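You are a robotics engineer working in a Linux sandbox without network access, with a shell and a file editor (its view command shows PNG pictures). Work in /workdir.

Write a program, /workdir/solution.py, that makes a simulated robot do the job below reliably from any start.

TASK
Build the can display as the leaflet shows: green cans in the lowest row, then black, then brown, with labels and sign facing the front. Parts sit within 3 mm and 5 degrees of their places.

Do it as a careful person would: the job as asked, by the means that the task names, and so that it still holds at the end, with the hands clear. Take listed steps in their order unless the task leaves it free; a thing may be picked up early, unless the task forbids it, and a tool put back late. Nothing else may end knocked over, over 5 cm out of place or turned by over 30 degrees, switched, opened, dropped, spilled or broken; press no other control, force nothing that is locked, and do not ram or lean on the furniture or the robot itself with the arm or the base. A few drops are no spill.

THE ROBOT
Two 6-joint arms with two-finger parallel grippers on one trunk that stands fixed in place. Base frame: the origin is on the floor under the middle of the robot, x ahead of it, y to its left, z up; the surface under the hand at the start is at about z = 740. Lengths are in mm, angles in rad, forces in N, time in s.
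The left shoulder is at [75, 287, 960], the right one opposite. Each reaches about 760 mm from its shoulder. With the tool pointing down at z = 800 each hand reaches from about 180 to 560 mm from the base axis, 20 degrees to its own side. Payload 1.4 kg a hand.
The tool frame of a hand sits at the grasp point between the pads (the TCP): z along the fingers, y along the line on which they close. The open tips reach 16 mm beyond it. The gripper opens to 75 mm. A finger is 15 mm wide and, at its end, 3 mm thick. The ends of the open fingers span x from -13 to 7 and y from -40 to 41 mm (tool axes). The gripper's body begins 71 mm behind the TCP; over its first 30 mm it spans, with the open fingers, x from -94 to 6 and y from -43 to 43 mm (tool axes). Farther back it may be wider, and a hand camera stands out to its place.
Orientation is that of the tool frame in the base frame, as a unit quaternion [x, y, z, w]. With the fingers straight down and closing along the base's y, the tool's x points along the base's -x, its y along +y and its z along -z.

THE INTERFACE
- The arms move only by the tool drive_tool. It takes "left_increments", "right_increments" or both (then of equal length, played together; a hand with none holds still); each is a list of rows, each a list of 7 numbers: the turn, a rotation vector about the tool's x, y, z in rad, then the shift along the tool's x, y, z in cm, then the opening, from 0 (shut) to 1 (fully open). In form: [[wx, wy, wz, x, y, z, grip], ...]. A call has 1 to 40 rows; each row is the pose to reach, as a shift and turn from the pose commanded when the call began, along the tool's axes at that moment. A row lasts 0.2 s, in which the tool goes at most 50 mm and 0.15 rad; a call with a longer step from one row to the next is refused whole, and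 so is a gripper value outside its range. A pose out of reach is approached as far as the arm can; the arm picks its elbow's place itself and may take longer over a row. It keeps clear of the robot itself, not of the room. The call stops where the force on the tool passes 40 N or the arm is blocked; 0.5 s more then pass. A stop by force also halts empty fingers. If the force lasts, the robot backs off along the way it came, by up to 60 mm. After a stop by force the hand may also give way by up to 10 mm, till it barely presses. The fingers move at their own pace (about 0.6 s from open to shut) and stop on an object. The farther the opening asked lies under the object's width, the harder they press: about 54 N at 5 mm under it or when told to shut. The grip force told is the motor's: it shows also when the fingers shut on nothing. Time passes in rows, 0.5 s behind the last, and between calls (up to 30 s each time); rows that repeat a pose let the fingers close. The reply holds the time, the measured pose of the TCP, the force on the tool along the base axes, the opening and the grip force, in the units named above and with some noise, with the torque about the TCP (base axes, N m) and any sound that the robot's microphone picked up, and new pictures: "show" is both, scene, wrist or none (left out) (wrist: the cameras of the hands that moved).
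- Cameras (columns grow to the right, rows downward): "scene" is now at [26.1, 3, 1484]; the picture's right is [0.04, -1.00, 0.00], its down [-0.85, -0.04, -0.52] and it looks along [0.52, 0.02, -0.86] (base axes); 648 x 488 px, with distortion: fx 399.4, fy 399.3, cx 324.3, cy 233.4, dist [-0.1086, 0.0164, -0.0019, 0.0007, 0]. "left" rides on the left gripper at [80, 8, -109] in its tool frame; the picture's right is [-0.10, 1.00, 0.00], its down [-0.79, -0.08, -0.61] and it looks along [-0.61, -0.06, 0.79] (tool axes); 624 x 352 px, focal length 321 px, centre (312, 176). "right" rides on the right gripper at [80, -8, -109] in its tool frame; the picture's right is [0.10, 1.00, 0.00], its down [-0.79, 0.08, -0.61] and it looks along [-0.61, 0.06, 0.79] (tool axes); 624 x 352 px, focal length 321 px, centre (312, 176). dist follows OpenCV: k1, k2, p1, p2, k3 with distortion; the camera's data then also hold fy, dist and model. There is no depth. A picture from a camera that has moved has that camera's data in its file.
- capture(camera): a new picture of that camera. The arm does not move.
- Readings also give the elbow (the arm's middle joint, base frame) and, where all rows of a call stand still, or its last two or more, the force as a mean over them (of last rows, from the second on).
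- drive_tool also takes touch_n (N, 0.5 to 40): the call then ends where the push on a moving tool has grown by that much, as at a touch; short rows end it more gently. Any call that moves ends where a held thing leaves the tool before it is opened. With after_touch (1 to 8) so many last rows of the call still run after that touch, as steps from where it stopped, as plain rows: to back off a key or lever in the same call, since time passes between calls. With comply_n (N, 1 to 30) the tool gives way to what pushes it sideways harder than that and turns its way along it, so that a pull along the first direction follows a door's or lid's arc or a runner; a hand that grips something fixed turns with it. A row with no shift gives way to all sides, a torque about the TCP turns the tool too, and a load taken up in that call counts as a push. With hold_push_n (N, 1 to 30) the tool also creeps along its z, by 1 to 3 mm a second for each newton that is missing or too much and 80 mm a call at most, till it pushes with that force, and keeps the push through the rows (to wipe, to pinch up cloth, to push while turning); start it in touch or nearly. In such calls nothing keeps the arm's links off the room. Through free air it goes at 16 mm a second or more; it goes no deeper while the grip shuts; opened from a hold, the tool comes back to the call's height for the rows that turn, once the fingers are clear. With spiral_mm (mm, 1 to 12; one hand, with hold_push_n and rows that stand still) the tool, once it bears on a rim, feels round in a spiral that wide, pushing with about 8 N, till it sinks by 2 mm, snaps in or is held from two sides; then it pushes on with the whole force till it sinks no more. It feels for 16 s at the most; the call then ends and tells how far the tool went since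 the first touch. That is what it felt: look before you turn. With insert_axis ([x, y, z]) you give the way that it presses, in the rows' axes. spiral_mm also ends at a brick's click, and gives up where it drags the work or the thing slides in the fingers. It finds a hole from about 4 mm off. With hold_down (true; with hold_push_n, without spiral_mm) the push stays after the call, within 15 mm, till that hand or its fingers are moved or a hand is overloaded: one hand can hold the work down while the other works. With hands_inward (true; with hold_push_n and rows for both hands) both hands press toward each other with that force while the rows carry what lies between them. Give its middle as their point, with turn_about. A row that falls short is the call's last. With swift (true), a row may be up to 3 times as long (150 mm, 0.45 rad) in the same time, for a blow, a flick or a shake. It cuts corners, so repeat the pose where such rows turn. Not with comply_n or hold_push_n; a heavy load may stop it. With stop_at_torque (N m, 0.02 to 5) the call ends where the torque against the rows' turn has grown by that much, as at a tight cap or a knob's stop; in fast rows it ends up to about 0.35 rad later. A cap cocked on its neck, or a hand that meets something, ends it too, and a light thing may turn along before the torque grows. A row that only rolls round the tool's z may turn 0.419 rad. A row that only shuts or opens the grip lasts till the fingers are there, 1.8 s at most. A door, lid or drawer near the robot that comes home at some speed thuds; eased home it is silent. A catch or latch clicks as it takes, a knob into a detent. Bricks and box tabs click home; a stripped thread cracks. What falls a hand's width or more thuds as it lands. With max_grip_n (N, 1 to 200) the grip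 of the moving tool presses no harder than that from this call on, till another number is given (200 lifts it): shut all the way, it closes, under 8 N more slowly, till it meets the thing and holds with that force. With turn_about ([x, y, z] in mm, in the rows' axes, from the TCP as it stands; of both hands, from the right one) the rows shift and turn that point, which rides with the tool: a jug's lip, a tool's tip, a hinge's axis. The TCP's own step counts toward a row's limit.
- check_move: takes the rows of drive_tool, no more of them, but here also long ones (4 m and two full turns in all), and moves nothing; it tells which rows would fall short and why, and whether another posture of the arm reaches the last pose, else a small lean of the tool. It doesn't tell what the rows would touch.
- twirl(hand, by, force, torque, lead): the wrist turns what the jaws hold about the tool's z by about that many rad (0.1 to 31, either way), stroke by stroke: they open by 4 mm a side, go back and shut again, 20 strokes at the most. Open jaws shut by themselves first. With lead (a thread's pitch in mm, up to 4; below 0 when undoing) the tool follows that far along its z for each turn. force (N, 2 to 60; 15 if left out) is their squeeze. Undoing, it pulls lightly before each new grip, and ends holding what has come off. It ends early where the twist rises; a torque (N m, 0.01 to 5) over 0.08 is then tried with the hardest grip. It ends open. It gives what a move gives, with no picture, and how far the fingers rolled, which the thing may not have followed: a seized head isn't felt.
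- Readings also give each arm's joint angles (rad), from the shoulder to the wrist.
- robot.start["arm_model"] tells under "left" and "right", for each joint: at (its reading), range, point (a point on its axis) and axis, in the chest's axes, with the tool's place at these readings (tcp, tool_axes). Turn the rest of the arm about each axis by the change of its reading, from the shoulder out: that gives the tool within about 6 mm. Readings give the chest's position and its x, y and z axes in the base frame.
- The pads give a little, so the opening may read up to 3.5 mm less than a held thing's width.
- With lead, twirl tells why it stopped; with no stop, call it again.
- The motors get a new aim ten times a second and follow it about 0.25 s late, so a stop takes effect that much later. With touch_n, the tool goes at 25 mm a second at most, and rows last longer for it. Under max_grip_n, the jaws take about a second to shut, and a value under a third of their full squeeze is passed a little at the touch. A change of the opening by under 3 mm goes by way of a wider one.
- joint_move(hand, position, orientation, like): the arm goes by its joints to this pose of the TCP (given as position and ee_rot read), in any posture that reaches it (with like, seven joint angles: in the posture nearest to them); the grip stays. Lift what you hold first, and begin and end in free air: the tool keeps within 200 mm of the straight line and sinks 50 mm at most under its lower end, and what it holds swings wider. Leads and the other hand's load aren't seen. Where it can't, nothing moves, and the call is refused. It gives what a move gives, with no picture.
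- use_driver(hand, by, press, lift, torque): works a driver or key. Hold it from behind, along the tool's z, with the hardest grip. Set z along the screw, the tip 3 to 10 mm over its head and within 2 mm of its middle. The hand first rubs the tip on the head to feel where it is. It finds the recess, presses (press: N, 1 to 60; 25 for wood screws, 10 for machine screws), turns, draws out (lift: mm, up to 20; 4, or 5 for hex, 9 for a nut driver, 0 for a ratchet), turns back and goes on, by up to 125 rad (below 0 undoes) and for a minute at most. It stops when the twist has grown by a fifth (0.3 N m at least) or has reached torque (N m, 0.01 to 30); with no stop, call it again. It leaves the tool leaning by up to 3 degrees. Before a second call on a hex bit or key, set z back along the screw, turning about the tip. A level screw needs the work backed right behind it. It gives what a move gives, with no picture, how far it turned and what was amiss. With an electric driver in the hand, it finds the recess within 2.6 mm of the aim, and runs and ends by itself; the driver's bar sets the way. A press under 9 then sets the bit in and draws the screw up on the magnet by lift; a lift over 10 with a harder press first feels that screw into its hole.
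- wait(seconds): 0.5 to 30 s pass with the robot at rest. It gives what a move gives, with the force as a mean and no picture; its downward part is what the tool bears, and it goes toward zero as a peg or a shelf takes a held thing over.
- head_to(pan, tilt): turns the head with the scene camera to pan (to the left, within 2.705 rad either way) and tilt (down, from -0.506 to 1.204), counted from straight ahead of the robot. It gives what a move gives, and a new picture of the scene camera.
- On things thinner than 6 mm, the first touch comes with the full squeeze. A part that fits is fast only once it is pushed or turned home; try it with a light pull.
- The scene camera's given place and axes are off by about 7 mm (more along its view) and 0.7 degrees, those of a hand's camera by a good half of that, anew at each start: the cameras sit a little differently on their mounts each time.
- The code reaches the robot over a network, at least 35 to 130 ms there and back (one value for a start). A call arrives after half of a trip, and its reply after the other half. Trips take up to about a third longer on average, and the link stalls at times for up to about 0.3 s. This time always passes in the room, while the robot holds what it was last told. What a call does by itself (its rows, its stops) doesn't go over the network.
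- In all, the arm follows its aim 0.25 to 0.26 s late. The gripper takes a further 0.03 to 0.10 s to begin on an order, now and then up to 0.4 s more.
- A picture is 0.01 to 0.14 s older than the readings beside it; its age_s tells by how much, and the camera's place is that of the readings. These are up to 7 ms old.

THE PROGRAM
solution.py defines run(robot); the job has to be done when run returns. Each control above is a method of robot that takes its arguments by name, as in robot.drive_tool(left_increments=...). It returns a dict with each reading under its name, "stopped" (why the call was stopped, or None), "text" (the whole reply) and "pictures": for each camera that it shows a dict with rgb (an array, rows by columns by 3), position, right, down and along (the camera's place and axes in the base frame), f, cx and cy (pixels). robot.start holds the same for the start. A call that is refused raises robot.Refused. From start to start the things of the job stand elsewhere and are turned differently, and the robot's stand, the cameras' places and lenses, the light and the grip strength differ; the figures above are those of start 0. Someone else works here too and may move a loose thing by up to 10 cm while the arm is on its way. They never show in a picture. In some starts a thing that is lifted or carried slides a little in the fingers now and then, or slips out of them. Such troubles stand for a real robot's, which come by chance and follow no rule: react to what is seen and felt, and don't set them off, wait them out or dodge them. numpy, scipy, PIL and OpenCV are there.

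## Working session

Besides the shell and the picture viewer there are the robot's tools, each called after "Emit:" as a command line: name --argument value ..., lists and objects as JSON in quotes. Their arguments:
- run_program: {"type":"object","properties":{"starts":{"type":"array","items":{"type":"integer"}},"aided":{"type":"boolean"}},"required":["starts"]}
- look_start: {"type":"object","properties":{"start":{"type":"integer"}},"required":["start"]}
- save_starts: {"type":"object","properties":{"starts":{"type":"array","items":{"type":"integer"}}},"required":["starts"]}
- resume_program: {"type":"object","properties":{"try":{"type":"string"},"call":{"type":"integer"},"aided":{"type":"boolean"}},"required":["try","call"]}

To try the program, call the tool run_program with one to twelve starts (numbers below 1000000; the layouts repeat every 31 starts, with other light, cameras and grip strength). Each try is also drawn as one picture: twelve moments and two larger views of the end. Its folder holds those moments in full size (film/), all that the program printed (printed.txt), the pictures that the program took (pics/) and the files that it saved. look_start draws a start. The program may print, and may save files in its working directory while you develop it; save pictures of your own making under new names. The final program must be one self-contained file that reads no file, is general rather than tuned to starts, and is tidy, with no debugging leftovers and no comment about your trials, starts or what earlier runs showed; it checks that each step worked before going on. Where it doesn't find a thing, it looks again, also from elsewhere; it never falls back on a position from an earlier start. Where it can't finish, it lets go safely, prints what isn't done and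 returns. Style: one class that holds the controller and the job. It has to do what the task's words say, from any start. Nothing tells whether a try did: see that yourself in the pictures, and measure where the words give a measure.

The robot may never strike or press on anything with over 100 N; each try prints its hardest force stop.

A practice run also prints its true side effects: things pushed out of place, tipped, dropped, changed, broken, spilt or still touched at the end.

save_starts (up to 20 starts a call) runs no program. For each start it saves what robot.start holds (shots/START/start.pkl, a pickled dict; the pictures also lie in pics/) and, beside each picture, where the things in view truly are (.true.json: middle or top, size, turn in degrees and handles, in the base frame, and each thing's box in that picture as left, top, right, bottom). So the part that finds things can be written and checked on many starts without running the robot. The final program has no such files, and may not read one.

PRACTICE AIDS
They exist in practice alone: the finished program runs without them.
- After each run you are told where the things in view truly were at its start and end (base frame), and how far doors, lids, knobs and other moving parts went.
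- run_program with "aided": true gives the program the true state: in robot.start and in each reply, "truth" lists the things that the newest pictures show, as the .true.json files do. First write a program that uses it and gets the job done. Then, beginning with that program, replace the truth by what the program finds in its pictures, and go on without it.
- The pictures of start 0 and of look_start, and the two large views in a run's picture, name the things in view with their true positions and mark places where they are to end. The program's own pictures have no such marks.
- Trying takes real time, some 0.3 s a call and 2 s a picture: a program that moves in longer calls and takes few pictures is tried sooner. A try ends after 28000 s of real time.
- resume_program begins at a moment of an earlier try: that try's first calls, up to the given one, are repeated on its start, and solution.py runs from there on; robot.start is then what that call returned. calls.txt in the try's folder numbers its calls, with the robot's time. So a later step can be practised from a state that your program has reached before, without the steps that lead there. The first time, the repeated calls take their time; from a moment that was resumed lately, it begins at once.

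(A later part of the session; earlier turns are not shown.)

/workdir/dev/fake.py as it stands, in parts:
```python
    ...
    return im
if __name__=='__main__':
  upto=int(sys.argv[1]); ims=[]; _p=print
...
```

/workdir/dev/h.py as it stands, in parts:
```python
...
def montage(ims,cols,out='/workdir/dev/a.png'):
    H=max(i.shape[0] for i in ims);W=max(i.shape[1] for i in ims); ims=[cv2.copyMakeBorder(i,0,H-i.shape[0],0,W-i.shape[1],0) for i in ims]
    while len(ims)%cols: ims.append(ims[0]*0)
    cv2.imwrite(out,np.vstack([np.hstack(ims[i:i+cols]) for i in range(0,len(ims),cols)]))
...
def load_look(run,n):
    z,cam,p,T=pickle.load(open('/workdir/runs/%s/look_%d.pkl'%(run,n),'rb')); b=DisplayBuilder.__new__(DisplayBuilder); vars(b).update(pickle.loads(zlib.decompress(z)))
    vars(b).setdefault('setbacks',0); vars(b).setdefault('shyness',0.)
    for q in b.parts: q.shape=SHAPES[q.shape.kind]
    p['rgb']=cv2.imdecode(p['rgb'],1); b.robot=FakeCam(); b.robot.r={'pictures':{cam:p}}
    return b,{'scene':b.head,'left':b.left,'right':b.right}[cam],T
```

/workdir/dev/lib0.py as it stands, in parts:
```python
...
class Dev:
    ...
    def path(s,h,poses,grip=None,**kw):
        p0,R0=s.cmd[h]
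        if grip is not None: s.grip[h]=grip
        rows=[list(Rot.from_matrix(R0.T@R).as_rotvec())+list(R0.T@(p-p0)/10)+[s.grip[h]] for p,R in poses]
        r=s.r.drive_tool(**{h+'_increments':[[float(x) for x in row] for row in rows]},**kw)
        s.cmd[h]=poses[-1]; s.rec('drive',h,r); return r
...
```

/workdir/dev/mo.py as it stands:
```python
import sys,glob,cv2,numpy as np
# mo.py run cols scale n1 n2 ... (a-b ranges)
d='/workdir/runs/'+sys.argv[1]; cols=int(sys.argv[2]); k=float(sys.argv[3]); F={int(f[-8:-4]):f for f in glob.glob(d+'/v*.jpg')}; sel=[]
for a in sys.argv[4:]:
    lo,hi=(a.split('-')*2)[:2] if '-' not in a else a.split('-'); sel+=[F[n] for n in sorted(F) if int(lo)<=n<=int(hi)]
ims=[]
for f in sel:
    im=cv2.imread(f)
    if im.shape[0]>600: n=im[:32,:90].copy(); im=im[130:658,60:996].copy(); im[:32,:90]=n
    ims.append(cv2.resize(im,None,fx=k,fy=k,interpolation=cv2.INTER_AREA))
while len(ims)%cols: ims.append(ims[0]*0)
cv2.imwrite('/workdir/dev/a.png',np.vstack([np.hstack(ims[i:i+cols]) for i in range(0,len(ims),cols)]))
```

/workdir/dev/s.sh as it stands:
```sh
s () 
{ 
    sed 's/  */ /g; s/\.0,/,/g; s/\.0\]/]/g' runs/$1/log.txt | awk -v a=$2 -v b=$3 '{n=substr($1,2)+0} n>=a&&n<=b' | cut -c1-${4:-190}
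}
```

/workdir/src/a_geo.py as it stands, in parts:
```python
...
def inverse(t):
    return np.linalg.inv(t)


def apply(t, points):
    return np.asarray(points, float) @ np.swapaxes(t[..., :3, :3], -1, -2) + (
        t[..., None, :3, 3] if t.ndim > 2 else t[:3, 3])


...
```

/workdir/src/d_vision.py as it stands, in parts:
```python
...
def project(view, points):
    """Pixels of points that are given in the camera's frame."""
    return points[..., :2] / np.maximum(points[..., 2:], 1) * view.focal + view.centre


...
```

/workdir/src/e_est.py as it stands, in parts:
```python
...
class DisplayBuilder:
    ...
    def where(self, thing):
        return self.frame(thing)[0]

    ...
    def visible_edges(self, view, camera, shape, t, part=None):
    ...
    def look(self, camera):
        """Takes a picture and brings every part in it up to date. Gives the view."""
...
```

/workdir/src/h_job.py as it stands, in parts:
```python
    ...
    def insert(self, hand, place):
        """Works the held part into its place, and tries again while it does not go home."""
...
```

View /workdir/dev/a.png

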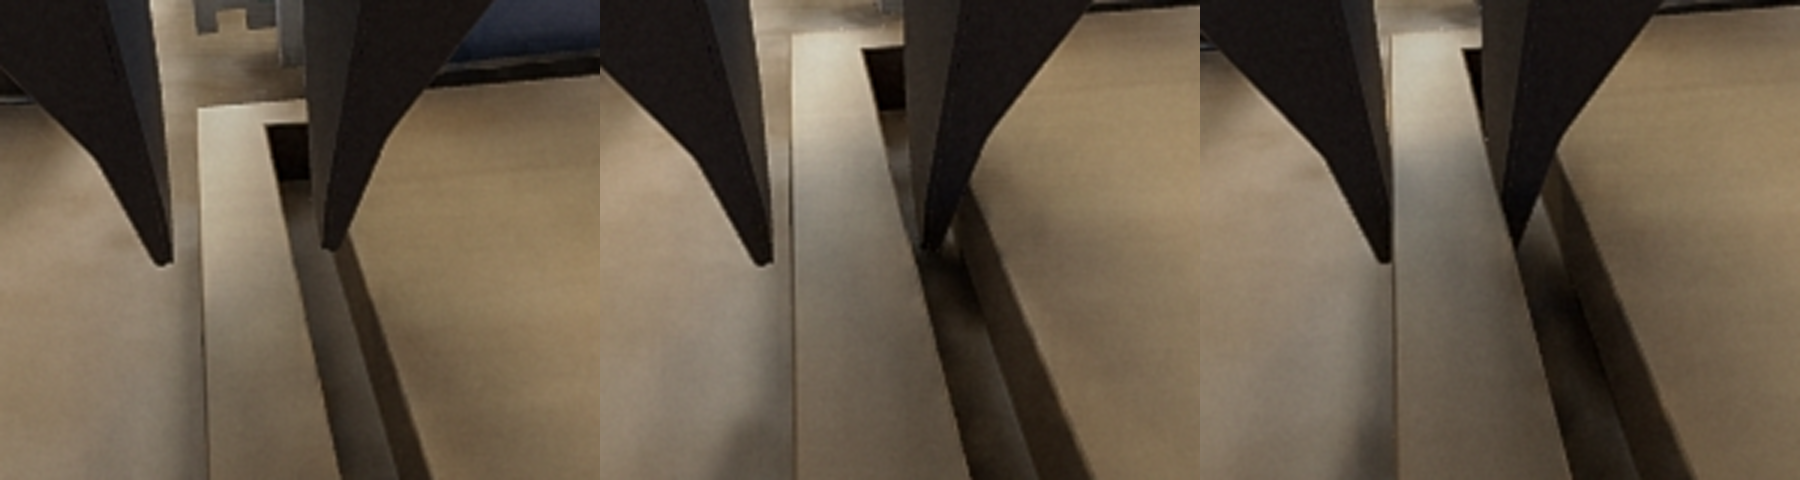

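```bash
cd /workdir; . dev/s.sh; grep -n INSPECT runs/031_start24/log.txt; n=$(grep -m1 'INSPECT' runs/031_start24/log.txt | cut -c2-4); s 031_start24 $n 999 210 | head -70
```

```text
210:[504 998s] INSPECT
228:[524 1044s] INSPECTED False
243:[551 1087s] INSPECT
261:[571 1134s] INSPECTED False
[504 998s] miss can9 1.3 1.3 0.9 [1.3 0.1 1. ] [-0.6 0.3 -0.6] [290, -67, 814] -93.0 0 z[786, 842]
[504 998s] INSPECT
[509 1009s] miss side4 0.3 0.4 0.1 [0.2 0.2 0.3] [-0.1 -0.1 -0. ] [370, 122, 838] -2.0 0 z[751, 926]
[509 1009s] miss side5 0.4 1.2 0.5 [-0.3 -0.1 0.5] [0.4 0.3 0.1] [363, -108, 838] -2.0 0 z[751, 926]
[509 1009s] miss long2 0.8 1.8 0.8 [0.3 0.2 0.3] [ 0.6 -0.5 -0.2] [292, 8, 785] -92.0 0 z[779, 791]
[509 1009s] miss long1 0.9 1.3 0.4 [-0.5 0.1 0.5] [ 0.3 -0.3 -0.2] [354, 8, 815] -92.0 0 z[809, 821]
[509 1009s] miss shor3 0.3 0.4 0.3 [ 0.3 -0. 0.1] [ 0.3 -0.1 0. ] [415, 5, 845] 89.0 0 z[839, 851]
[509 1009s] miss sign6 1.5 -0.0 0.4 [ 0.2 -0.7 -0.2] [ 0.1 -0.1 -0.4] [459, 4, 932] -92.0 0 z[902, 962]
[509 1009s] miss can12 2.1 1.5 2.1 [ 1.3 -1.6 1. ] [-1.1 -0.3 1.7] [415, 44, 874] -91.0 0 z[846, 902]
[509 1009s] miss can8 1.2 2.4 3.8 [ 0.9 -0.8 1.1] [-1.4 2.4 2.5] [413, -36, 874] -89.0 0 z[846, 902]
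[509 1009s] miss can13 1.7 0.2 0.9 [-1.5 -0.7 0.1] [-0.3 0. -0.9] [356, 83, 844] -93.0 0 z[816, 872]
[509 1009s] miss can11 2.2 0.3 1.3 [-0.3 2.2 0.2] [-0.1 -0.3 -1.3] [355, 8, 844] -92.0 0 z[816, 872]
[509 1009s] miss can7 2.0 0.1 0.6 [-1.2 1.5 -0.1] [ 0.5 0.1 -0.4] [353, -67, 844] -92.0 0 z[816, 872]
[509 1009s] miss can14 0.8 1.5 2.8 [-0.8 0.1 0.3] [-1.2 2.3 -1.1] [292, 9, 814] -93.0 0 z[786, 842]
[514 1021s] miss can8 1.4 0.9 3.3 [ 0.7 -1.2 -0.1] [-1.7 1.3 2.5] [413, -36, 874] -89.0 0 z[846, 902]
[514 1021s] miss can10 2.5 0.6 2.4 [ 2.4 -0.6 0.1] [-0.6 -0.8 2.2] [294, 82, 814] -89.0 0 z[786, 842]
[514 1021s] miss can9 1.2 0.2 1.2 [ 0.9 0.8 -0.2] [-0.6 0.6 0.8] [290, -67, 814] -93.0 0 z[786, 842]
[519 1033s] miss can8 2.2 3.0 3.7 [ 1.7 -1.3 1.5] [-2.9 1.6 1.6] [413, -36, 874] -89.0 0 z[846, 902]
[524 1044s] miss can8 0.7 1.3 3.9 [ 0.7 -0. 0.7] [-1.3 0. 3.7] [413, -36, 874] -89.0 0 z[846, 902]
[524 1044s] INSPECTED False
[524 1044s] STEP brown can 2 of the top row
[525 1044s] look scene 13 seen; side5*0.27/1.00/0
[525 1044s] reach right can8 est [405.7 -41.5 845.5] yaw -87.4 tilt 1.4 TRUE [413, -36, 874] -89.0 0 z[846, 902] grasp 66 [ 0. 0. 38.] tilt 30
[531 1056s] shut 52.0 off [-6. 1.2 -5.5] [-0.3 -1.1 0.5]
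[535 1062s] look right 5 seen; can8*0.77/0.04/7
[535 1062s] insert brown can 2 of the top row
[537 1069s] post [-119.6 288.3 121. ] cpu 0.3
[542 1076s] lined 3 [ 0.6 -0.2 0.1] [-0.2 -0. -0.1] [416, -34, 891] -92.0 9 z[858, 924]
[544 1076s] lined 0 [ 0.8 -0.3 0.1] [ 0.2 -0. -0.1] [416, -34, 891] -92.0 9 z[858, 924]
[546 1082s] look left 10 seen;
[547 1082s] miss can8 0.0 1.4 0.2 [-0. 0. 1.3] [0.1 0.1 0. ] [415, -34, 875] -92.0 2 z[846, 903]
[547 1082s] work True (-0.0 0.0 1.3|0 0 0) [415, -34, 875] -92.0 2 z[846, 903]
[549 1087s] let go can8 est [407. -41.1 847.1] yaw -91.0 tilt 0.2 TRUE [415, -34, 874] -92.0 0 z[846, 902]
[551 1087s] miss can8 0.6 1.1 0.6 [-0.4 0.4 0.8] [-0.6 0.3 -0. ] [415, -34, 874] -92.0 0 z[846, 902]
[551 1087s] INSPECT
[556 1099s] miss side4 1.2 2.5 0.9 [1.2 0.2 0.8] [-0.1 0.9 -0. ] [370, 122, 838] -2.0 0 z[751, 926]
[556 1099s] miss side5 0.5 1.4 0.8 [0.1 0.2 0.5] [0.6 0.5 0.1] [364, -108, 838] -2.0 0 z[751, 926]
[556 1099s] miss long2 1.1 0.7 0.6 [0.5 0.4 0.4] [0.6 0. 0.2] [292, 8, 785] -91.0 0 z[779, 791]
[556 1099s] miss long1 0.6 0.6 0.1 [-0.4 0.4 0.3] [ 0.1 -0.1 -0. ] [355, 7, 815] -92.0 0 z[809, 821]
[556 1099s] miss shor3 0.7 0.1 0.2 [ 0.5 0.2 -0.1] [ 0.2 -0. 0.1] [416, 5, 845] 89.0 0 z[839, 851]
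[556 1099s] miss sign6 0.9 -0.3 0.2 [-0.2 -0.8 -0.3] [ 0.2 -0. 0.1] [459, 4, 932] -92.0 0 z[902, 962]
[556 1099s] miss can12 1.8 1.3 1.5 [ 1. -1.4 0.7] [-1.4 -0.2 0.5] [416, 44, 874] -92.0 0 z[846, 902]
[556 1099s] miss can8 1.7 0.6 0.9 [0.6 1.6 0.2] [-0.8 0.5 -0. ] [415, -34, 874] -92.0 0 z[846, 902]
[556 1099s] miss can13 1.4 1.0 1.1 [-1.4 0. 0.7] [ 0.7 -0.1 -0.9] [356, 83, 844] -92.0 0 z[816, 872]
[556 1099s] miss can11 2.0 1.1 1.3 [-1. 1.7 0.6] [ 0.9 -0.7 -0.5] [355, 8, 844] -92.0 0 z[816, 872]
[556 1099s] miss can7 2.4 0.1 0.7 [-1.4 2. -0.1] [0.5 0.1 0.5] [353, -67, 844] -92.0 0 z[816, 872]
[556 1099s] miss can14 1.2 2.1 3.1 [-1.1 -0.4 0.8] [-1.8 2.2 -1.2] [292, 9, 814] -93.0 0 z[786, 842]
[561 1111s] miss side4 2.3 4.8 2.0 [1.5 0.8 1.6] [-0.7 1.8 -0.5] [370, 122, 838] -2.0 0 z[751, 926]
[561 1111s] miss can10 2.0 0.9 2.3 [ 1.9 -0.8 0.6] [-0.5 -0.2 2.3] [294, 82, 814] -89.0 0 z[786, 842]
[566 1123s] miss side4 1.1 4.4 1.6 [ 1. -0.1 1.6] [0.2 1.5 0.1] [370, 122, 838] -2.0 0 z[751, 926]
[566 1123s] miss can9 2.1 1.4 4.0 [ 0.8 1.9 -0.4] [-1.8 3.6 0.1] [291, -67, 814] -93.0 0 z[786, 842]
[571 1134s] miss side4 1.8 4.9 2.1 [0.8 0.5 1.4] [-0.8 1.9 -0.5] [370, 122, 838] -2.0 0 z[751, 926]
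[571 1134s] INSPECTED False
[571 1134s] STEP left side
[572 1134s] PRINT Setback: no side is within reach
[573 1134s] PRINT Setback: no side is within reach
[574 1134s] PRINT Setback: no side is within reach
[575 1134s] PRINT Setback: no side is within reach
[576 1134s] PRINT Setback: no side is within reach
[577 1134s] PRINT Setback: no side is within reach
[578 1144s] PRINT Not done: left side, green can 3 of the lowest row
```

```bash
cd /workdir; . dev/s.sh; s 031_start2 420 540 200 | grep -v lined | head -60
```

```text
[425 784s] look right 6 seen; can12*0.80/0.03/22
[429 792s] work False (-2.3 1.6 7.0|1 1 -1) [354, 6, 848] -93.0 2 z[819, 878]
[433 797s] look right 7 seen; can12*0.62/0.04/1
[442 811s] work False (-3.2 2.5 7.7|1 1 -0) [355, 7, 848] -93.0 3 z[819, 878]
[452 826s] work False (-0.7 3.1 4.3|1 0 -0) [355, 5, 845] -93.0 2 z[816, 874]
[463 844s] work False (-2.3 2.5 7.7|1 1 -0) [356, 7, 848] -93.0 3 z[819, 878]
[467 857s] post [-217.5 248.9 236.1] cpu 0.4
[478 872s] work False (-0.8 1.1 4.8|0 0 0) [354, 5, 845] -92.0 3 z[815, 875]
[489 889s] work False (-2.1 2.4 7.3|0 1 0) [355, 6, 848] -93.0 3 z[818, 878]
[501 906s] work False (-2.6 2.8 7.2|1 1 -0) [355, 7, 848] -93.0 3 z[818, 878]
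[514 927s] work False (-0.4 2.2 4.8|1 -0 -0) [355, 5, 845] -93.0 3 z[816, 875]
[514 927s] PRINT Setback: the black can 2 of the middle row did not go in
[515 927s] look right 5 seen; can12*0.78/0.05/10
[522 952s] let go can12 est [ 647.2 -376.8 739.3] yaw -111.8 tilt 0.6 TRUE [646, -382, 768] -113.0 0 z[740, 796]
[524 952s] reach right can12 est [ 647.3 -377.8 739.9] yaw -111.9 tilt 0.3 TRUE [646, -382, 768] -113.0 0 z[740, 796] grasp 81 [ 0. 0. 38.] tilt 40
[535 970s] shut 51.8 off [-1.6 1.8 -1.5] [ 0. -0.4 -0.2]
[537 973s] insert black can 2 of the middle row
[540 991s] post [-115.3 289.2 121.2] cpu 0.3
```

```bash
cd /workdir; . dev/s.sh; s 031_start2 405 470 200; s 031_start2 535 560 200; python3 dev/mo.py 031_start2 2 0.8 438-442 | tail -1; grep -h "work False" runs/031_start*/log.txt | wc -l; grep -h "work True" runs/031_start*/log.txt | wc -l
```

```text
[405 742s] let go can11 est [352.1 80.6 817. ] yaw -90.7 tilt 0.9 TRUE [354, 78, 844] -90.0 0 z[816, 872]
[407 742s] miss can11 1.8 2.1 2.7 [-0.5 -1.7 1.1] [-1. 2. 1.6] [354, 78, 844] -90.0 0 z[816, 872]
[407 742s] STEP black can 2 of the middle row
[408 742s] look scene 7 seen; can12*0.26/0.00/3 sign6*0.33/1.00/1
[408 742s] reach right can12 est [ 577. -294.1 740.1] yaw -4.7 tilt 0.0 TRUE [576, -298, 768] -9.0 0 z[740, 796] grasp 66 [ 0. 0. 38.] tilt 30
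[415 762s] shut 52.1 off [-2. -2.7 -4.6] [ 0.6 0.6 -0.3]
[417 765s] insert black can 2 of the middle row
[419 779s] post [-218.2 249.9 236.8] cpu 0.3
[423 784s] lined 2 [-0.7 0.1 -0.1] [-0.5 0.1 0.6] [352, 7, 857] -91.0 9 z[824, 889]
[425 784s] look right 6 seen; can12*0.80/0.03/22
[426 787s] lined 1 [-0.3 0.4 -0.1] [0.5 0.1 0.5] [353, 7, 857] -92.0 9 z[824, 889]
[429 792s] work False (-2.3 1.6 7.0|1 1 -1) [354, 6, 848] -93.0 2 z[819, 878]
[433 797s] look right 7 seen; can12*0.62/0.04/1
[436 804s] lined 3 [ 0.2 -0.1 0.1] [-0.4 0.2 -0.1] [355, 5, 854] -92.0 10 z[821, 886]
[439 806s] lined 1 [-0.6 0.4 -0.1] [ 0.3 0.5 -0.3] [355, 6, 854] -93.0 10 z[821, 887]
[442 811s] work False (-3.2 2.5 7.7|1 1 -0) [355, 7, 848] -93.0 3 z[819, 878]
[447 820s] lined 1 [ 0.8 -0.3 0.1] [-0.4 0.2 -0.1] [355, 5, 853] -93.0 10 z[819, 886]
[449 820s] lined 0 [ 0.6 -0.1 0.1] [-0.2 0.2 -0.1] [355, 5, 853] -93.0 10 z[819, 886]
[452 826s] work False (-0.7 3.1 4.3|1 0 -0) [355, 5, 845] -93.0 2 z[816, 874]
[458 837s] lined 2 [ 0.2 0.4 -0. ] [ 0.1 0.4 -0. ] [355, 6, 856] -93.0 10 z[823, 889]
[460 837s] lined 0 [0.6 0.4 0. ] [ 0.4 0.3 -0.1] [355, 6, 856] -93.0 10 z[823, 889]
[463 844s] work False (-2.3 2.5 7.7|1 1 -0) [356, 7, 848] -93.0 3 z[819, 878]
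[467 857s] post [-217.5 248.9 236.1] cpu 0.4
[535 970s] shut 51.8 off [-1.6 1.8 -1.5] [ 0. -0.4 -0.2]
[537 973s] insert black can 2 of the middle row
[540 991s] post [-115.3 289.2 121.2] cpu 0.3
[546 999s] lined 4 [-0.3 -0. 0. ] [-0.1 0.5 -0.4] [355, 6, 859] -93.0 9 z[827, 891]
[548 999s] look right 6 seen; can12*0.70/0.02/5
[551 1005s] lined 3 [-0.3 -0.4 0.1] [-1.4 -0.7 0.2] [356, 6, 860] -92.0 9 z[828, 892]
[553 1011s] look left 11 seen; can8*0.44/1.00/1
[554 1011s] miss can12 1.5 1.8 2.3 [-1. 1.1 0.7] [ 2.1 0.9 -0.2] [354, 5, 844] -93.0 1 z[816, 873]
[554 1011s] work True (-1.0 1.1 0.3|2 1 -0) [354, 5, 844] -93.0 1 z[816, 873]
[556 1016s] let go can12 est [351.8 9.8 816.4] yaw -91.3 tilt 2.4 TRUE [354, 6, 844] -93.0 0 z[816, 872]
[558 1016s] look right 8 seen; base0*0.39/0.09/0
[558 1016s] miss can12 2.8 2.2 3.2 [-2.5 1.1 0.8] [-0.6 2.8 -1.3] [354, 6, 844] -93.0 0 z[816, 872]
[558 1016s] STEP black can 3 of the middle row
[559 1016s] reach right can7 est [ 279.2 -455.4 740.1] yaw -31.4 tilt 0.0 TRUE [277, -455, 768] -32.0 0 z[740, 796] grasp 323 [ 0. 0. 46.] tilt 10
13
45
```

View /workdir/dev/a.png

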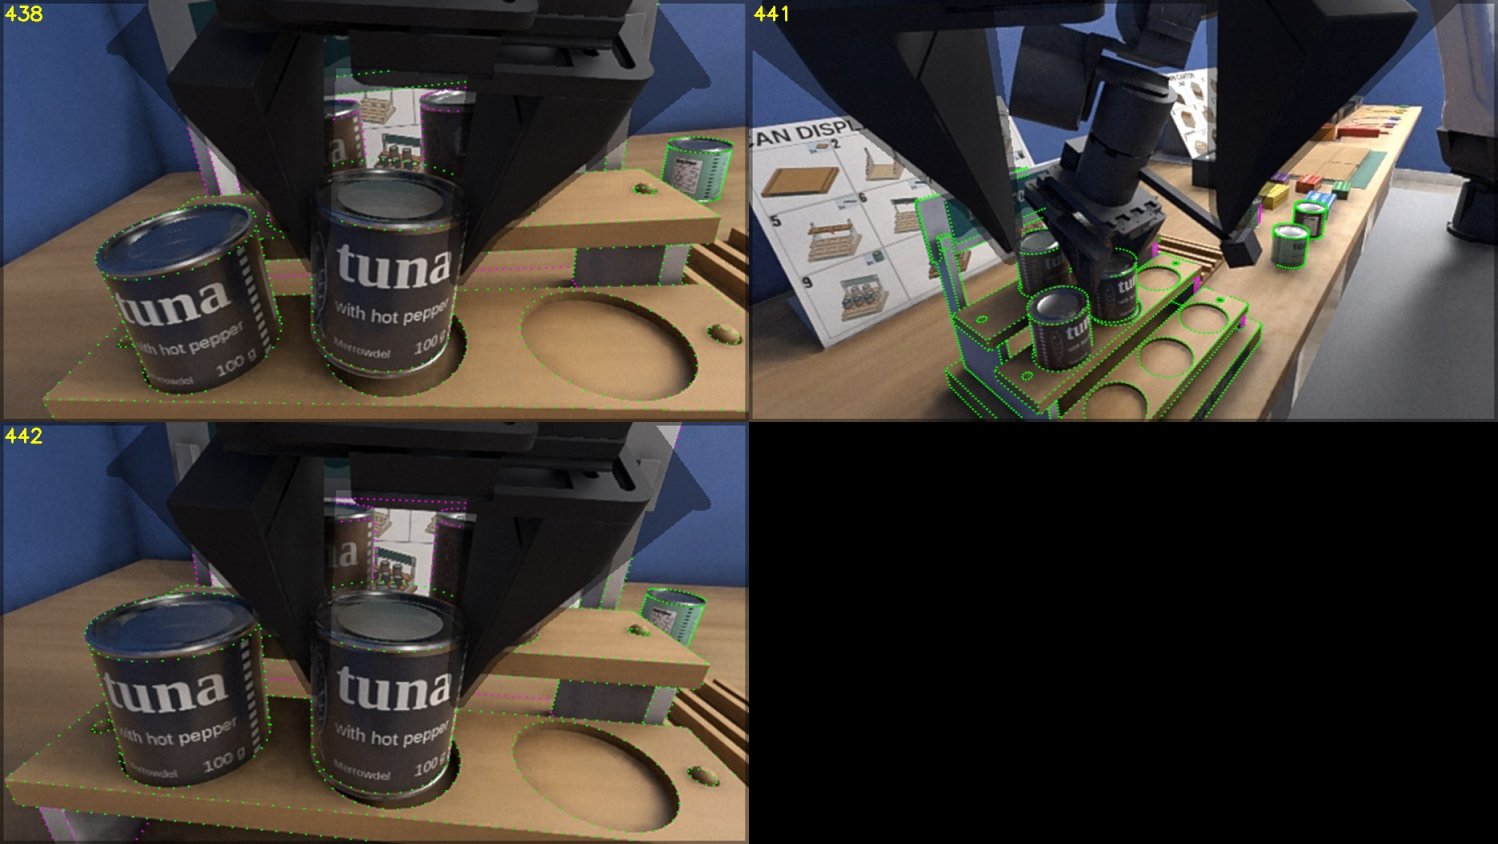

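```bash
cd /workdir; sed -n 110,200p src/c_shapes.py; cat src/d_vision.py; cat dev/h.py
```

```text
def finger_edges(opening):
    """The outline of both fingers in the tool's frame, as the hand's own camera sees it."""
    edges = []
    for side in (1, -1):
        for a, b, darker in (((5, -0.15, TIP), (-5.6, -0.15, TIP), -EZ),
                             ((-5.6, -0.15, TIP), (-42.8, 1, -30), EY),
                             ((8.5, 1.3, TIP), (9, 6.2, -13.8), -EY),
                             ((9, 6.2, -13.8), (9.3, 21, -50), -EY)):
            a, b = (np.array([a, b]) + EY * opening / 2) * (1, side, 1)
            edges.append(edge(a, b, (EX, NONE), darker * (1, side, 1), 2.0))
    return np.vstack(edges)


def outline_from(shape, eye):
    """A shape's edges, with the outlines of its round pieces as they lie for this eye."""
    if shape.round:
        toward = unit(eye * (1, 1, 0))
        graze = np.arccos(min(1.0, CAN_RADIUS / max(norm(eye[:2]), 1)))
        out = -shape.edges[:, 3]
        facing = out @ toward > np.cos(graze)
        arcs = []
        for keep, radius, z in ((~facing, 26.5, 55.3), (facing, 26.2, 53.0), (facing, 26.3, 0.8)):
            arc = shape.edges[keep].copy()
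            arc[:, 0] = out[keep] * radius + z * EZ
            arc[:, 2:4] = unit(eye - arc[:, 0])[:, None] * [[1], [0]]
            arcs.append(arc)
        if graze > 0.2:
            for way in apply(spin(Z, np.array([graze, -graze])), [toward])[:, 0]:
                arcs.append(edge(26.2 * way + 4 * EZ, 26.2 * way + 51 * EZ, (toward, NONE), step=3.5))
        return np.vstack(arcs)
    edges = [shape.edges]
    for x, z, height, radius in shape.pegs:
        toward = unit((eye - (x, 0, 0)) * (1, 1, 0))
        for way in (np.cross(EZ, toward), np.cross(toward, EZ)):
            foot = (x, 0, z) + radius * way
            edges.append(edge(foot + 2 * EZ, foot + (height - radius) * EZ, (toward, NONE), step=3.0))
    return np.vstack(edges)


SHAPES = {shape.kind: shape for shape in (
    base_shape(), side_shape(), shelf_shape('long row'), shelf_shape('short row'), sign_shape(), can_shape())}


# ------------------------------------------------------------------ solids: what is in the way

def solids_of(boxes, t, is_round=False):
    """Each solid is (pose of its middle, half sizes, whether it is a cylinder)."""
    return [(t @ shift(*(low + high) / 2), (high - low) / 2, is_round) for low, high in np.array(boxes, float)]


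def distances(points, solids):
    """The signed distance from each point to the nearest of the solids, up to 200 mm."""
    cloud = points.reshape(-1, 3)
    nearest = np.full(len(cloud), 200.0)
    for t, half, is_round in solids:
        local = np.abs((cloud - t[:3, 3]) @ t[:3, :3])
        beyond = local - half
        if is_round:
            beyond[:, X], beyond[:, Y] = np.hypot(local[:, X], local[:, Y]) - half[X], -1e3
        worst = np.maximum(np.maximum(beyond[:, X], beyond[:, Y]), beyond[:, Z])
        near = np.flatnonzero(worst < nearest)
        exact = norm(np.maximum(beyond[near], 0)) + np.minimum(worst[near], 0)
        nearest[near] = np.minimum(nearest[near], exact)
    return nearest.reshape(points.shape[:-1])


def behind_solids(eye, points, solids, grow):
    """Whether the solids, grown by so much, hide each point from the eye."""
    hidden = np.zeros(len(points), bool)
    for t, half, is_round in solids:
        start, way = (points - t[:3, 3]) @ t[:3, :3], (eye - points) @ t[:3, :3] + 1e-9
        a, b = (-half - grow - start) / way, (half + grow - start) / way
        enter, leave = np.minimum(a, b), np.maximum(a, b)
        if is_round:
            speed = (way[:, :2] ** 2).sum(axis=1)
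            middle = -(start * way)[:, :2].sum(axis=1) / speed
            chord = middle ** 2 - ((start[:, :2] ** 2).sum(axis=1) - (half[X] + grow) ** 2) / speed
            chord = np.sqrt(np.maximum(chord, 0))
            enter[:, X], leave[:, X] = middle - chord, middle + chord
        hidden |= np.maximum(enter.max(axis=1), 0) < np.minimum(leave.min(axis=1), 1)
    return hidden


def behind_balls(eye, points, centres, radii):
    rays, to_ball = points - eye, centres - eye
    length = norm(rays)[:, None]
    along = rays @ to_ball.T / length
    return (((to_ball ** 2).sum(axis=1) - along ** 2 < radii ** 2) & (along > 0) & (along < length)).any(axis=1)


# ------------------------------------------------------------------ pictures

ORIENTATIONS = 8
EDGE_NOISE = 0.4


def make_view(picture):
    """A picture without distortion, its lens, and the camera's pose as the robot tells it."""
    image = picture['rgb'].astype(np.float32)
    focal = np.array([picture['f'], picture.get('fy', picture['f'])], float)
    centre = np.array([picture['cx'], picture['cy']]) - 0.5
    mask = np.ones(image.shape[:2], np.uint8)
    if picture.get('dist') is not None:
        lens = np.array([[focal[0], 0, centre[0]], [0, focal[1], centre[1]], [0, 0, 1]])
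        wider, centre = lens + [[0, 0, 30], [0, 0, 30], [0, 0, 0]], centre + 30
        maps = cv2.initUndistortRectifyMap(lens, np.array(picture['dist'], float), None, wider,
                                           (image.shape[1] + 60, image.shape[0] + 60), cv2.CV_32FC1)
        image = np.maximum(cv2.remap(image, *maps, cv2.INTER_CUBIC, borderMode=cv2.BORDER_REPLICATE), 0)
        mask = cv2.remap(mask, *maps, cv2.INTER_NEAREST)
    axes = Rotation.from_matrix(np.transpose([picture[key] for key in ('right', 'down', 'along')]))
    mask = cv2.erode(mask, np.ones((7, 7)), borderValue=0)
    return Record(image=image, mask=mask, focal=focal, centre=centre, maps={},
                  told=pose(picture['position'], axes.as_matrix()))


def project(view, points):
    """Pixels of points that are given in the camera's frame."""
    return points[..., :2] / np.maximum(points[..., 2:], 1) * view.focal + view.centre


def in_picture(view, points):
    pixels = np.round(project(view, points))
    height, width = view.mask.shape
    columns, rows = (np.clip(pixels[..., i], 0, size - 1).astype(int) for i, size in enumerate((width, height)))
    return (view.mask[rows, columns] > 0) & (points[..., Z] > 25)


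def colours_at(view, pixels):
    grid = pixels.reshape(len(pixels), -1, 2).astype(np.float32)
    colours = cv2.remap(view.image, grid, None, cv2.INTER_CUBIC, borderMode=cv2.BORDER_REPLICATE)
    return colours.reshape(pixels.shape[:-1] + (3,))


def mask_own_hand(view, mount, opening):
    """Blanks the fingers and the palm in the picture of the hand's own camera."""
    palm = [(x, y, -69) for x in (-100, 9) for y in (-58, 58)]
    tip = [(9, 0, TIP), (9, 1.5, TIP), (-6, 0, TIP), (9, 6.5, -14), (-30, 0, -14), (9, 0, -14)]
    root = [(9, 0, -14), (9, 6.5, -14), (-30, 0, -14), (9.5, 29, -69), (-75, 0, -69), (9.5, 0, -69)]
    pieces = [(np.array(piece) + EY * opening / 2) * (1, side, 1) for piece in (tip, root) for side in (1, -1)]
    for piece in pieces + [palm]:
        hull = cv2.convexHull(np.round(project(view, apply(inverse(mount), piece))).astype(np.int32))
        cv2.fillConvexPoly(view.mask, hull, 0)
        cv2.polylines(view.mask, [hull], True, 0, 9)


def edge_maps(image, mask, blur):
    """For each orientation, how much more edge there is near a pixel than round about."""
    smooth = cv2.GaussianBlur(np.log(image + 20), (0, 0), 0.8)
    dx, dy = cv2.Sobel(smooth, -1, 1, 0) / 8, cv2.Sobel(smooth, -1, 0, 1) / 8
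    xx, xy, yy = (np.einsum('ijk,ijk->ij', a, b) for a, b in ((dx, dx), (dx, dy), (dy, dy)))
    maps = []
    for angle in np.arange(ORIENTATIONS) * np.pi / ORIENTATIONS:
        c, s = np.float32(np.cos(angle)), np.float32(np.sin(angle))
        across = np.maximum(c * c * xx + 2 * c * s * xy + s * s * yy, 0)
        strength = np.clip((np.sqrt(across) - np.sqrt(np.maximum(xx + yy - across, 0))) / 0.06, 0, 1) * mask
        maps.append(cv2.GaussianBlur(strength, (0, 0), blur) - cv2.blur(strength, (int(4 * blur) * 2 + 1,) * 2))
    return np.array(maps)


def rim_maps(image, mask, blur):
    """For each direction, how much a pale face ends that way near a pixel."""
    pale = cv2.GaussianBlur(np.log(image[..., 2] + 20), (0, 0), 0.6)
    dx, dy = cv2.Sobel(pale, -1, 1, 0) / 8, cv2.Sobel(pale, -1, 0, 1) / 8
    maps = []
    for angle in np.arange(2 * ORIENTATIONS) * np.pi / ORIENTATIONS:
        c, s = np.float32(np.cos(angle)), np.float32(np.sin(angle))
        maps.append(cv2.GaussianBlur(np.tanh(-(c * dx + s * dy) / 0.2) * mask, (0, 0), blur / 2))
    return np.array(maps)


def orientation_of(normals, count=ORIENTATIONS):
    return np.round(np.arctan2(normals[..., 1], normals[..., 0]) / np.pi * ORIENTATIONS).astype(int) % count


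def edge_pixels(view, edges, t):
    """Where edge samples fall in the picture: pixels, normals, and the pixels' rates per nudge of t."""
    points = apply(t, edges[:, 0])
    lens = np.zeros((len(edges), 2, 3))
    lens[:, 0, 0] = lens[:, 1, 1] = 1
    lens[:, :, 2] = -points[:, :2] / points[:, 2:]
    lens = lens * view.focal[:, None] / points[:, 2, None, None] @ t[:3, :3]
    along = unit(np.einsum('nij,nj->ni', lens, edges[:, 1]))
    rates = np.concatenate([lens, np.cross(edges[:, None, 0], lens)], axis=2)
    return project(view, points), along[:, ::-1] * (-1, 1), rates


def find_edges(view, pixels, normals, darker, reach):
    """How far along each normal the likeliest edge lies, and whether there is one."""
    steps = np.arange(-reach - 1, reach + 1.1, 0.5)
    lines = pixels[:, None] + steps[:, None] * normals[:, None]
    along = normals[:, None, ::-1] * (1.5, -1.5)
    before, middle, after = (colours_at(view, lines + k * along) for k in (-1, 0, 1))
    profile = (before + middle + after) / 3
    change = profile[:, 2:] - profile[:, :-2]
    slope = norm(change) / np.sqrt(3)
    centre = slope[:, 1:-1]
    peaks = (centre >= slope[:, :-2]) & (centre > slope[:, 2:]) & (centre > 2.5 + 0.012 * profile[:, 2:-2].mean(axis=2))
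    peaks &= change[:, 1:-1].sum(axis=2) * darker[:, None] <= 0
    peaks &= centre > 0.5 * norm(after - before)[:, 2:-2]
    merit = peaks * np.minimum(centre, 25) * np.exp(-0.5 * (steps[2:-2] / (0.6 * reach)) ** 2)
    rows, best = np.arange(len(pixels)), merit.argmax(axis=1)
    a, b, c = (slope[rows, best + k] for k in range(3))
    return steps[best + 2] + 0.25 * (a - c) / np.minimum(a - 2 * b + c, -1e-6), merit[rows, best] > 0


def refine(view, edges, expected, covariance, guess):
    """Draws a pose onto the picture's edges. Gives it with its information and share of hits."""
    prior, t = inverse(covariance), guess
    for reach in (4.0, 3.0, 2.0, 2.0):
        pixels, normals, rates = edge_pixels(view, edges, t)
        rates = np.einsum('ni,nij->nj', normals, rates)
        darker = (rates[:, :3] * edges[:, 4]).sum(axis=1)
        gaps, found = find_edges(view, pixels, normals, darker, reach)
        step, drift = np.zeros(6), offset(expected, t)
        for _ in range(3):
            rest = gaps - rates @ step
            weights = found / (1 + (rest / (0.3 * reach)) ** 2) ** 2 / EDGE_NOISE ** 2 / max(2, len(edges) / 30)
            information, pull = rates.T @ (rates * weights[:, None]), rates.T @ (weights * gaps)
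            step = np.linalg.solve(information + prior, pull - prior @ drift)
        seen = t @ nudge(np.linalg.solve(information + 0.05 * prior, pull - 0.05 * prior @ drift))
        t = t @ nudge(step)
    drift = offset(expected, t)
    share = np.mean(found * np.exp(-0.5 * ((gaps - rates @ step) / 0.7) ** 2))
    return Record(pose=t, seen=seen, information=information, share=share, surprise=drift @ prior @ drift)


def rough_guesses(view, edges, expected, covariance, random):
    """The few poses, out of all that the covariance allows, under which the edges fit best."""
    edges = edges[::len(edges) // 150 + 1]
    pixels, normals, rates = edge_pixels(view, edges, expected)
    root = np.linalg.cholesky(covariance)
    across = np.einsum('ni,nij->nj', normals, rates) @ root
    _, sizes, modes = np.linalg.svd(across / np.sqrt(len(edges)), full_matrices=False)
    if sizes[0] < 0.9:
        return [expected]
    blur = 1.2 if sizes[0] < 6 else 2.4
    if blur not in view.maps:
        view.maps[blur] = edge_maps(view.image, view.mask, blur)
    maps, kinds = view.maps[blur], orientation_of(normals)
    moves = (rates @ root @ modes.T).reshape(-1, 6).T.astype(np.float32)

    def merits(trials):
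        at = (trials.astype(np.float32) @ moves).reshape(len(trials), -1, 2) + (pixels + 0.5).astype(np.float32)
        at = np.clip(at.astype(np.int32), 0, np.array(maps.shape[:0:-1], np.int32) - 1)
        return maps[kinds, at[..., 1], at[..., 0]].mean(axis=1) - 0.002 * (trials ** 2).sum(axis=1)

    count = int(np.clip(12 * np.prod(1 + 1.5 * sizes / blur), 300, 30000))
    trials = random.normal(0, 1.4, (count, 6)) * (sizes > 0.3)
    trials[0] = 0
    trials = trials[np.argsort(-merits(trials))[:24]]
    for scale in (2.0, 1.2, 0.7, 0.4):
        steps = random.normal(size=(len(trials), 30, 6)) * np.minimum(0.6, scale * blur / (sizes + 1e-6)) * (sizes > 0.3)
        steps[:, 0] = 0
        near = trials[:, None] + steps
        trials = near[np.arange(len(near)), merits(near.reshape(-1, 6)).reshape(len(near), -1).argmax(axis=1)]
    chosen = []
    for trial in trials[np.argsort(-merits(trials))]:
        if len(chosen) < 4 and all(norm((trial - other) * sizes) > 2 for other in chosen):
            chosen.append(trial)
    return [expected @ nudge(root @ modes.T @ trial) for trial in chosen]


def match(view, edges, expected, covariance, random):
    """The best fit of the edges near the expected pose; 'lead' is its margin over another fit."""
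    fits = [refine(view, edges, expected, covariance, guess)
            for guess in rough_guesses(view, edges, expected, covariance, random)]
    for fit in fits:
        fit.merit = fit.share - 0.006 * fit.surprise
    best = max(fits, key=lambda fit: fit.merit)
    pixels, normals, _ = edge_pixels(view, edges, best.pose)
    best.lead = 1.0
    for fit in fits:
        apart = ((project(view, apply(fit.pose, edges[:, 0])) - pixels) * normals).sum(axis=1)
        if np.sqrt(np.mean(apart ** 2)) > 2:
            best.lead = min(best.lead, best.merit - fit.merit)
    return best


def from_above(view, camera, height, low, high, step):
    """The picture laid out on a level plane: columns go along x, rows along y. Also its mask."""
    to_camera = inverse(camera)
    lens = np.array([[view.focal[0], 0, view.centre[0]], [0, view.focal[1], view.centre[1]], [0, 0, 1]])
    warp = lens @ np.c_[to_camera[:3, :2] * step, apply(to_camera, (*low, height))]
    size = tuple(int(n) for n in (np.asarray(high) - low) / step)
    image, mask = (cv2.warpPerspective(layer, warp, size, flags=cv2.WARP_INVERSE_MAP | cv2.INTER_LINEAR)
                   for layer in (view.image, view.mask))
    depth = warp[2, 0] * np.arange(size[0]) + warp[2, 1] * np.arange(size[1])[:, None] + warp[2, 2]
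    return image, cv2.erode(mask * (depth > 25), np.ones((3, 3)))


def candidates(view, camera, shape, floor, low, high, count):
    """The likeliest upright poses of a shape whose middle lies in a rectangle, by its top edges."""
    step, rim = 2.5, 72
    edges = shape.edges[(shape.edges[:, 2:4, Z].max(axis=1) > 0.9) & (np.abs(shape.edges[:, 1, Z]) < 0.1)]
    edges = np.vstack([edges[::len(edges) // 160 + 1]] + [
        edge((x + way * radius, -2, z + height / 2), (x + way * radius, 2, z + height / 2), (EZ, -way * EX), step=0.5)
        for x, z, height, radius in shape.pegs for way in (1, -1)])
    kinds = orientation_of(edges[:, 1])
    weights = np.bincount(kinds)[kinds] ** -0.6
    low = np.array(low, float)
    make_maps = rim_maps if shape.pale else edge_maps
    maps = {z: make_maps(*from_above(view, camera, floor + z, low - rim * step, np.add(high, rim * step), step), 1.2)
            for z in set(np.round(edges[:, 0, Z]))}
    rows, columns = (size - 2 * rim for size in next(iter(maps.values())).shape[1:])
    shade = np.log(from_above(view, camera, floor + BASE_TOP, low - rim * step, np.add(high, rim * step), step)[0][..., 0] + 20)
    shade = np.minimum(cv2.morphologyEx(shade, cv2.MORPH_BLACKHAT, np.ones((7, 7))), 0.7) / 70
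    yaws = [0.0] if shape.round else np.arange(0, 180 if shape.symmetric else 360, 2.5) * RAD
    merit, best_yaw = np.full((rows, columns), -1e3, np.float32), np.zeros((rows, columns))
    for yaw in yaws:
        turned = edges @ spin(Z, yaw)[:3, :3].T
        total = np.zeros_like(merit)
        cells = np.round(turned[:, 0, :2] / step).astype(int) + rim
        kinds = orientation_of(turned[:, 2] + turned[:, 3], 2 * ORIENTATIONS)
        for (x, y), z, kind, weight in zip(cells, np.round(edges[:, 0, Z]), kinds, weights / weights.sum()):
            total += np.float32(weight) * maps[z][kind % len(maps[z]), y:y + rows, x:x + columns]
        for x, y, _ in np.round(apply(spin(Z, yaw), np.reshape(shape.slits, (-1, 3))) / step).astype(int) + rim:
            total += shade[y:y + rows, x:x + columns]
        best_yaw[total > merit] = yaw
        merit = np.maximum(merit, total)
    ys, xs = np.nonzero(merit == cv2.dilate(merit, np.ones((7, 7))))
    order = np.argsort(-merit[ys, xs])[:count]
    return [(flat(*(low + step * np.array([x, y])), best_yaw[y, x], floor), merit[y, x])
            for y, x in zip(ys[order], xs[order])]
import glob,pickle,sys,time,cv2,numpy as np
exec(''.join(open(f).read() for f in sorted(glob.glob('/workdir/src/*.py'))))
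np.set_printoptions(precision=2,suppress=True,linewidth=200)
NAMES={'display base':'base','stepped side':'side','three-well shelf':'long row','two-well shelf':'short row','header sign':'sign'}
def truth_parts(T):
    return [(NAMES.get(t['name'],'can'),flat(*t['centre'][:2],t['yaw']*RAD,t['foot_top_z'][0]),t['name']) for t in T if t['name'] in NAMES or 'slim' in t['name']]
def compare(b,T):
    o=[]
    for p in b.parts:
        w=b.where(p); c=[t for k,t,n in truth_parts(T) if k==p.shape.kind]
        t=min(c,key=lambda t:norm(t[:3,3]-w[:3,3])); o.append('%s%d(%.0f,%.0f,%.0f)'%(p.shape.kind[:2],p.number,*(w-t)[:2,3],0 if p.shape.round else wrap(yaw_of(w)-yaw_of(t),np.pi)/RAD))
    return ' '.join(o)
def draw(b,v,s=1.5,parts=None):
    im=cv2.resize(np.clip(v.image*np.where(v.mask,1,.6)[...,None],0,255).astype(np.uint8)[:,:,::-1],None,fx=s,fy=s,interpolation=cv2.INTER_CUBIC); C=b.where(v); vars(v).pop('solids',None)
    for p in b.parts if parts is None else parts:
        if p.lost: continue
        t=b.where(p); e=b.visible_edges(v,C,p.shape,t,p); col=(0,255,0) if p.number in getattr(v,'seen',[]) else (0,0,255) if p.number in getattr(v,'missed',[]) else (255,0,255)
        for u in project(v,apply(inverse(C)@t,e[:,0])): cv2.circle(im,tuple(np.round(((u+.5)*s-.5)*16).astype(int)),11,col,-1,cv2.LINE_AA,4)
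    return im[::-1,::-1].copy() if v.parent is not None else im
def montage(ims,cols,out='/workdir/dev/a.png'):
    H=max(i.shape[0] for i in ims);W=max(i.shape[1] for i in ims); ims=[cv2.copyMakeBorder(i,0,H-i.shape[0],0,W-i.shape[1],0) for i in ims]
    while len(ims)%cols: ims.append(ims[0]*0)
    cv2.imwrite(out,np.vstack([np.hstack(ims[i:i+cols]) for i in range(0,len(ims),cols)]))
import zlib,os
class FakeCam:
    def capture(s,camera): return s.r
def load_look(run,n):
    z,cam,p,T=pickle.load(open('/workdir/runs/%s/look_%d.pkl'%(run,n),'rb')); b=DisplayBuilder.__new__(DisplayBuilder); vars(b).update(pickle.loads(zlib.decompress(z)))
    vars(b).setdefault('setbacks',0); vars(b).setdefault('shyness',0.)
    for q in b.parts: q.shape=SHAPES[q.shape.kind]
    p['rgb']=cv2.imdecode(p['rgb'],1); b.robot=FakeCam(); b.robot.r={'pictures':{cam:p}}
    return b,{'scene':b.head,'left':b.left,'right':b.right}[cam],T
```

```bash
cd /workdir; cat > dev/cz.py <<'EOF'
import sys; sys.path.insert(0,'/workdir/dev')
from h import *
def crop(run,n,k=4,r=75):
    b,c,T=load_look(run,n); v=b.look(c); p=[h.held for h in b.hands if h.held is not None][0]
    u=project(v,apply(inverse(b.where(v))@b.where(p),(0,0,28)))
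    raw=np.clip(255*(v.image/255)**.7,0,255).astype(np.uint8)[:,:,::-1]; im=cv2.resize(raw,None,fx=k,fy=k,interpolation=cv2.INTER_CUBIC)
    t=b.where(p); C=b.where(v); e=b.visible_edges(v,C,p.shape,t,p)
    for q in project(v,apply(inverse(C)@t,e[:,0])): cv2.circle(im,tuple(np.round(((q+.5)*k-.5)*16).astype(int)),20,(0,255,0) if p.number in v.seen else (255,0,255),-1,cv2.LINE_AA,4)
    im=cv2.getRectSubPix(im,(2*r*k*3//4,2*r*k),tuple(float(x) for x in u*k))[::-1,::-1].copy(); cv2.putText(im,str(n),(5,25),0,.8,(0,255,255),2); return im
if __name__=='__main__':
    montage([crop(sys.argv[1],int(n)) for n in sys.argv[2:]],4)
EOF
ls runs/031_start2/look_4[1-4]*; python3 dev/cz.py 031_start2 413 417 420 421 424 425 441 442
```

```text
runs/031_start2/look_412.pkl
runs/031_start2/look_417.pkl
runs/031_start2/look_42.pkl
runs/031_start2/look_420.pkl
runs/031_start2/look_421.pkl
runs/031_start2/look_424.pkl
runs/031_start2/look_425.pkl
runs/031_start2/look_428.pkl
runs/031_start2/look_429.pkl
runs/031_start2/look_432.pkl
runs/031_start2/look_433.pkl
runs/031_start2/look_437.pkl
runs/031_start2/look_438.pkl
runs/031_start2/look_441.pkl
runs/031_start2/look_442.pkl
runs/031_start2/look_445.pkl
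runs/031_start2/look_446.pkl
runs/031_start2/look_448.pkl
runs/031_start2/look_449.pklTraceback (most recent call last):
  File "/workdir/dev/cz.py", line 11, in <module>
    montage([crop(sys.argv[1],int(n)) for n in sys.argv[2:]],4)
             ~~~~^^^^^^^^^^^^^^^^^^^^
  File "/workdir/dev/cz.py", line 4, in crop
    b,c,T=load_look(run,n); v=b.look(c); p=[h.held for h in b.hands if h.held is not None][0]
          ~~~~~~~~~^^^^^^^
  File "/workdir/dev/h.py", line 28, in load_look
    z,cam,p,T=pickle.load(open('/workdir/runs/%s/look_%d.pkl'%(run,n),'rb')); b=DisplayBuilder.__new__(DisplayBuilder); vars(b).update(pickle.loads(zlib.decompress(z)))
                          ~~~~^^^^^^^^^^^^^^^^^^^^^^^^^^^^^^^^^^^^^^^^^^^^^
FileNotFoundError: [Errno 2] No such file or directory: '/workdir/runs/031_start2/look_413.pkl'
```

```bash
cd /workdir; python3 dev/cz.py 031_start2 417 420 421 424 425 428 441 442
```

```text
(no output)
```

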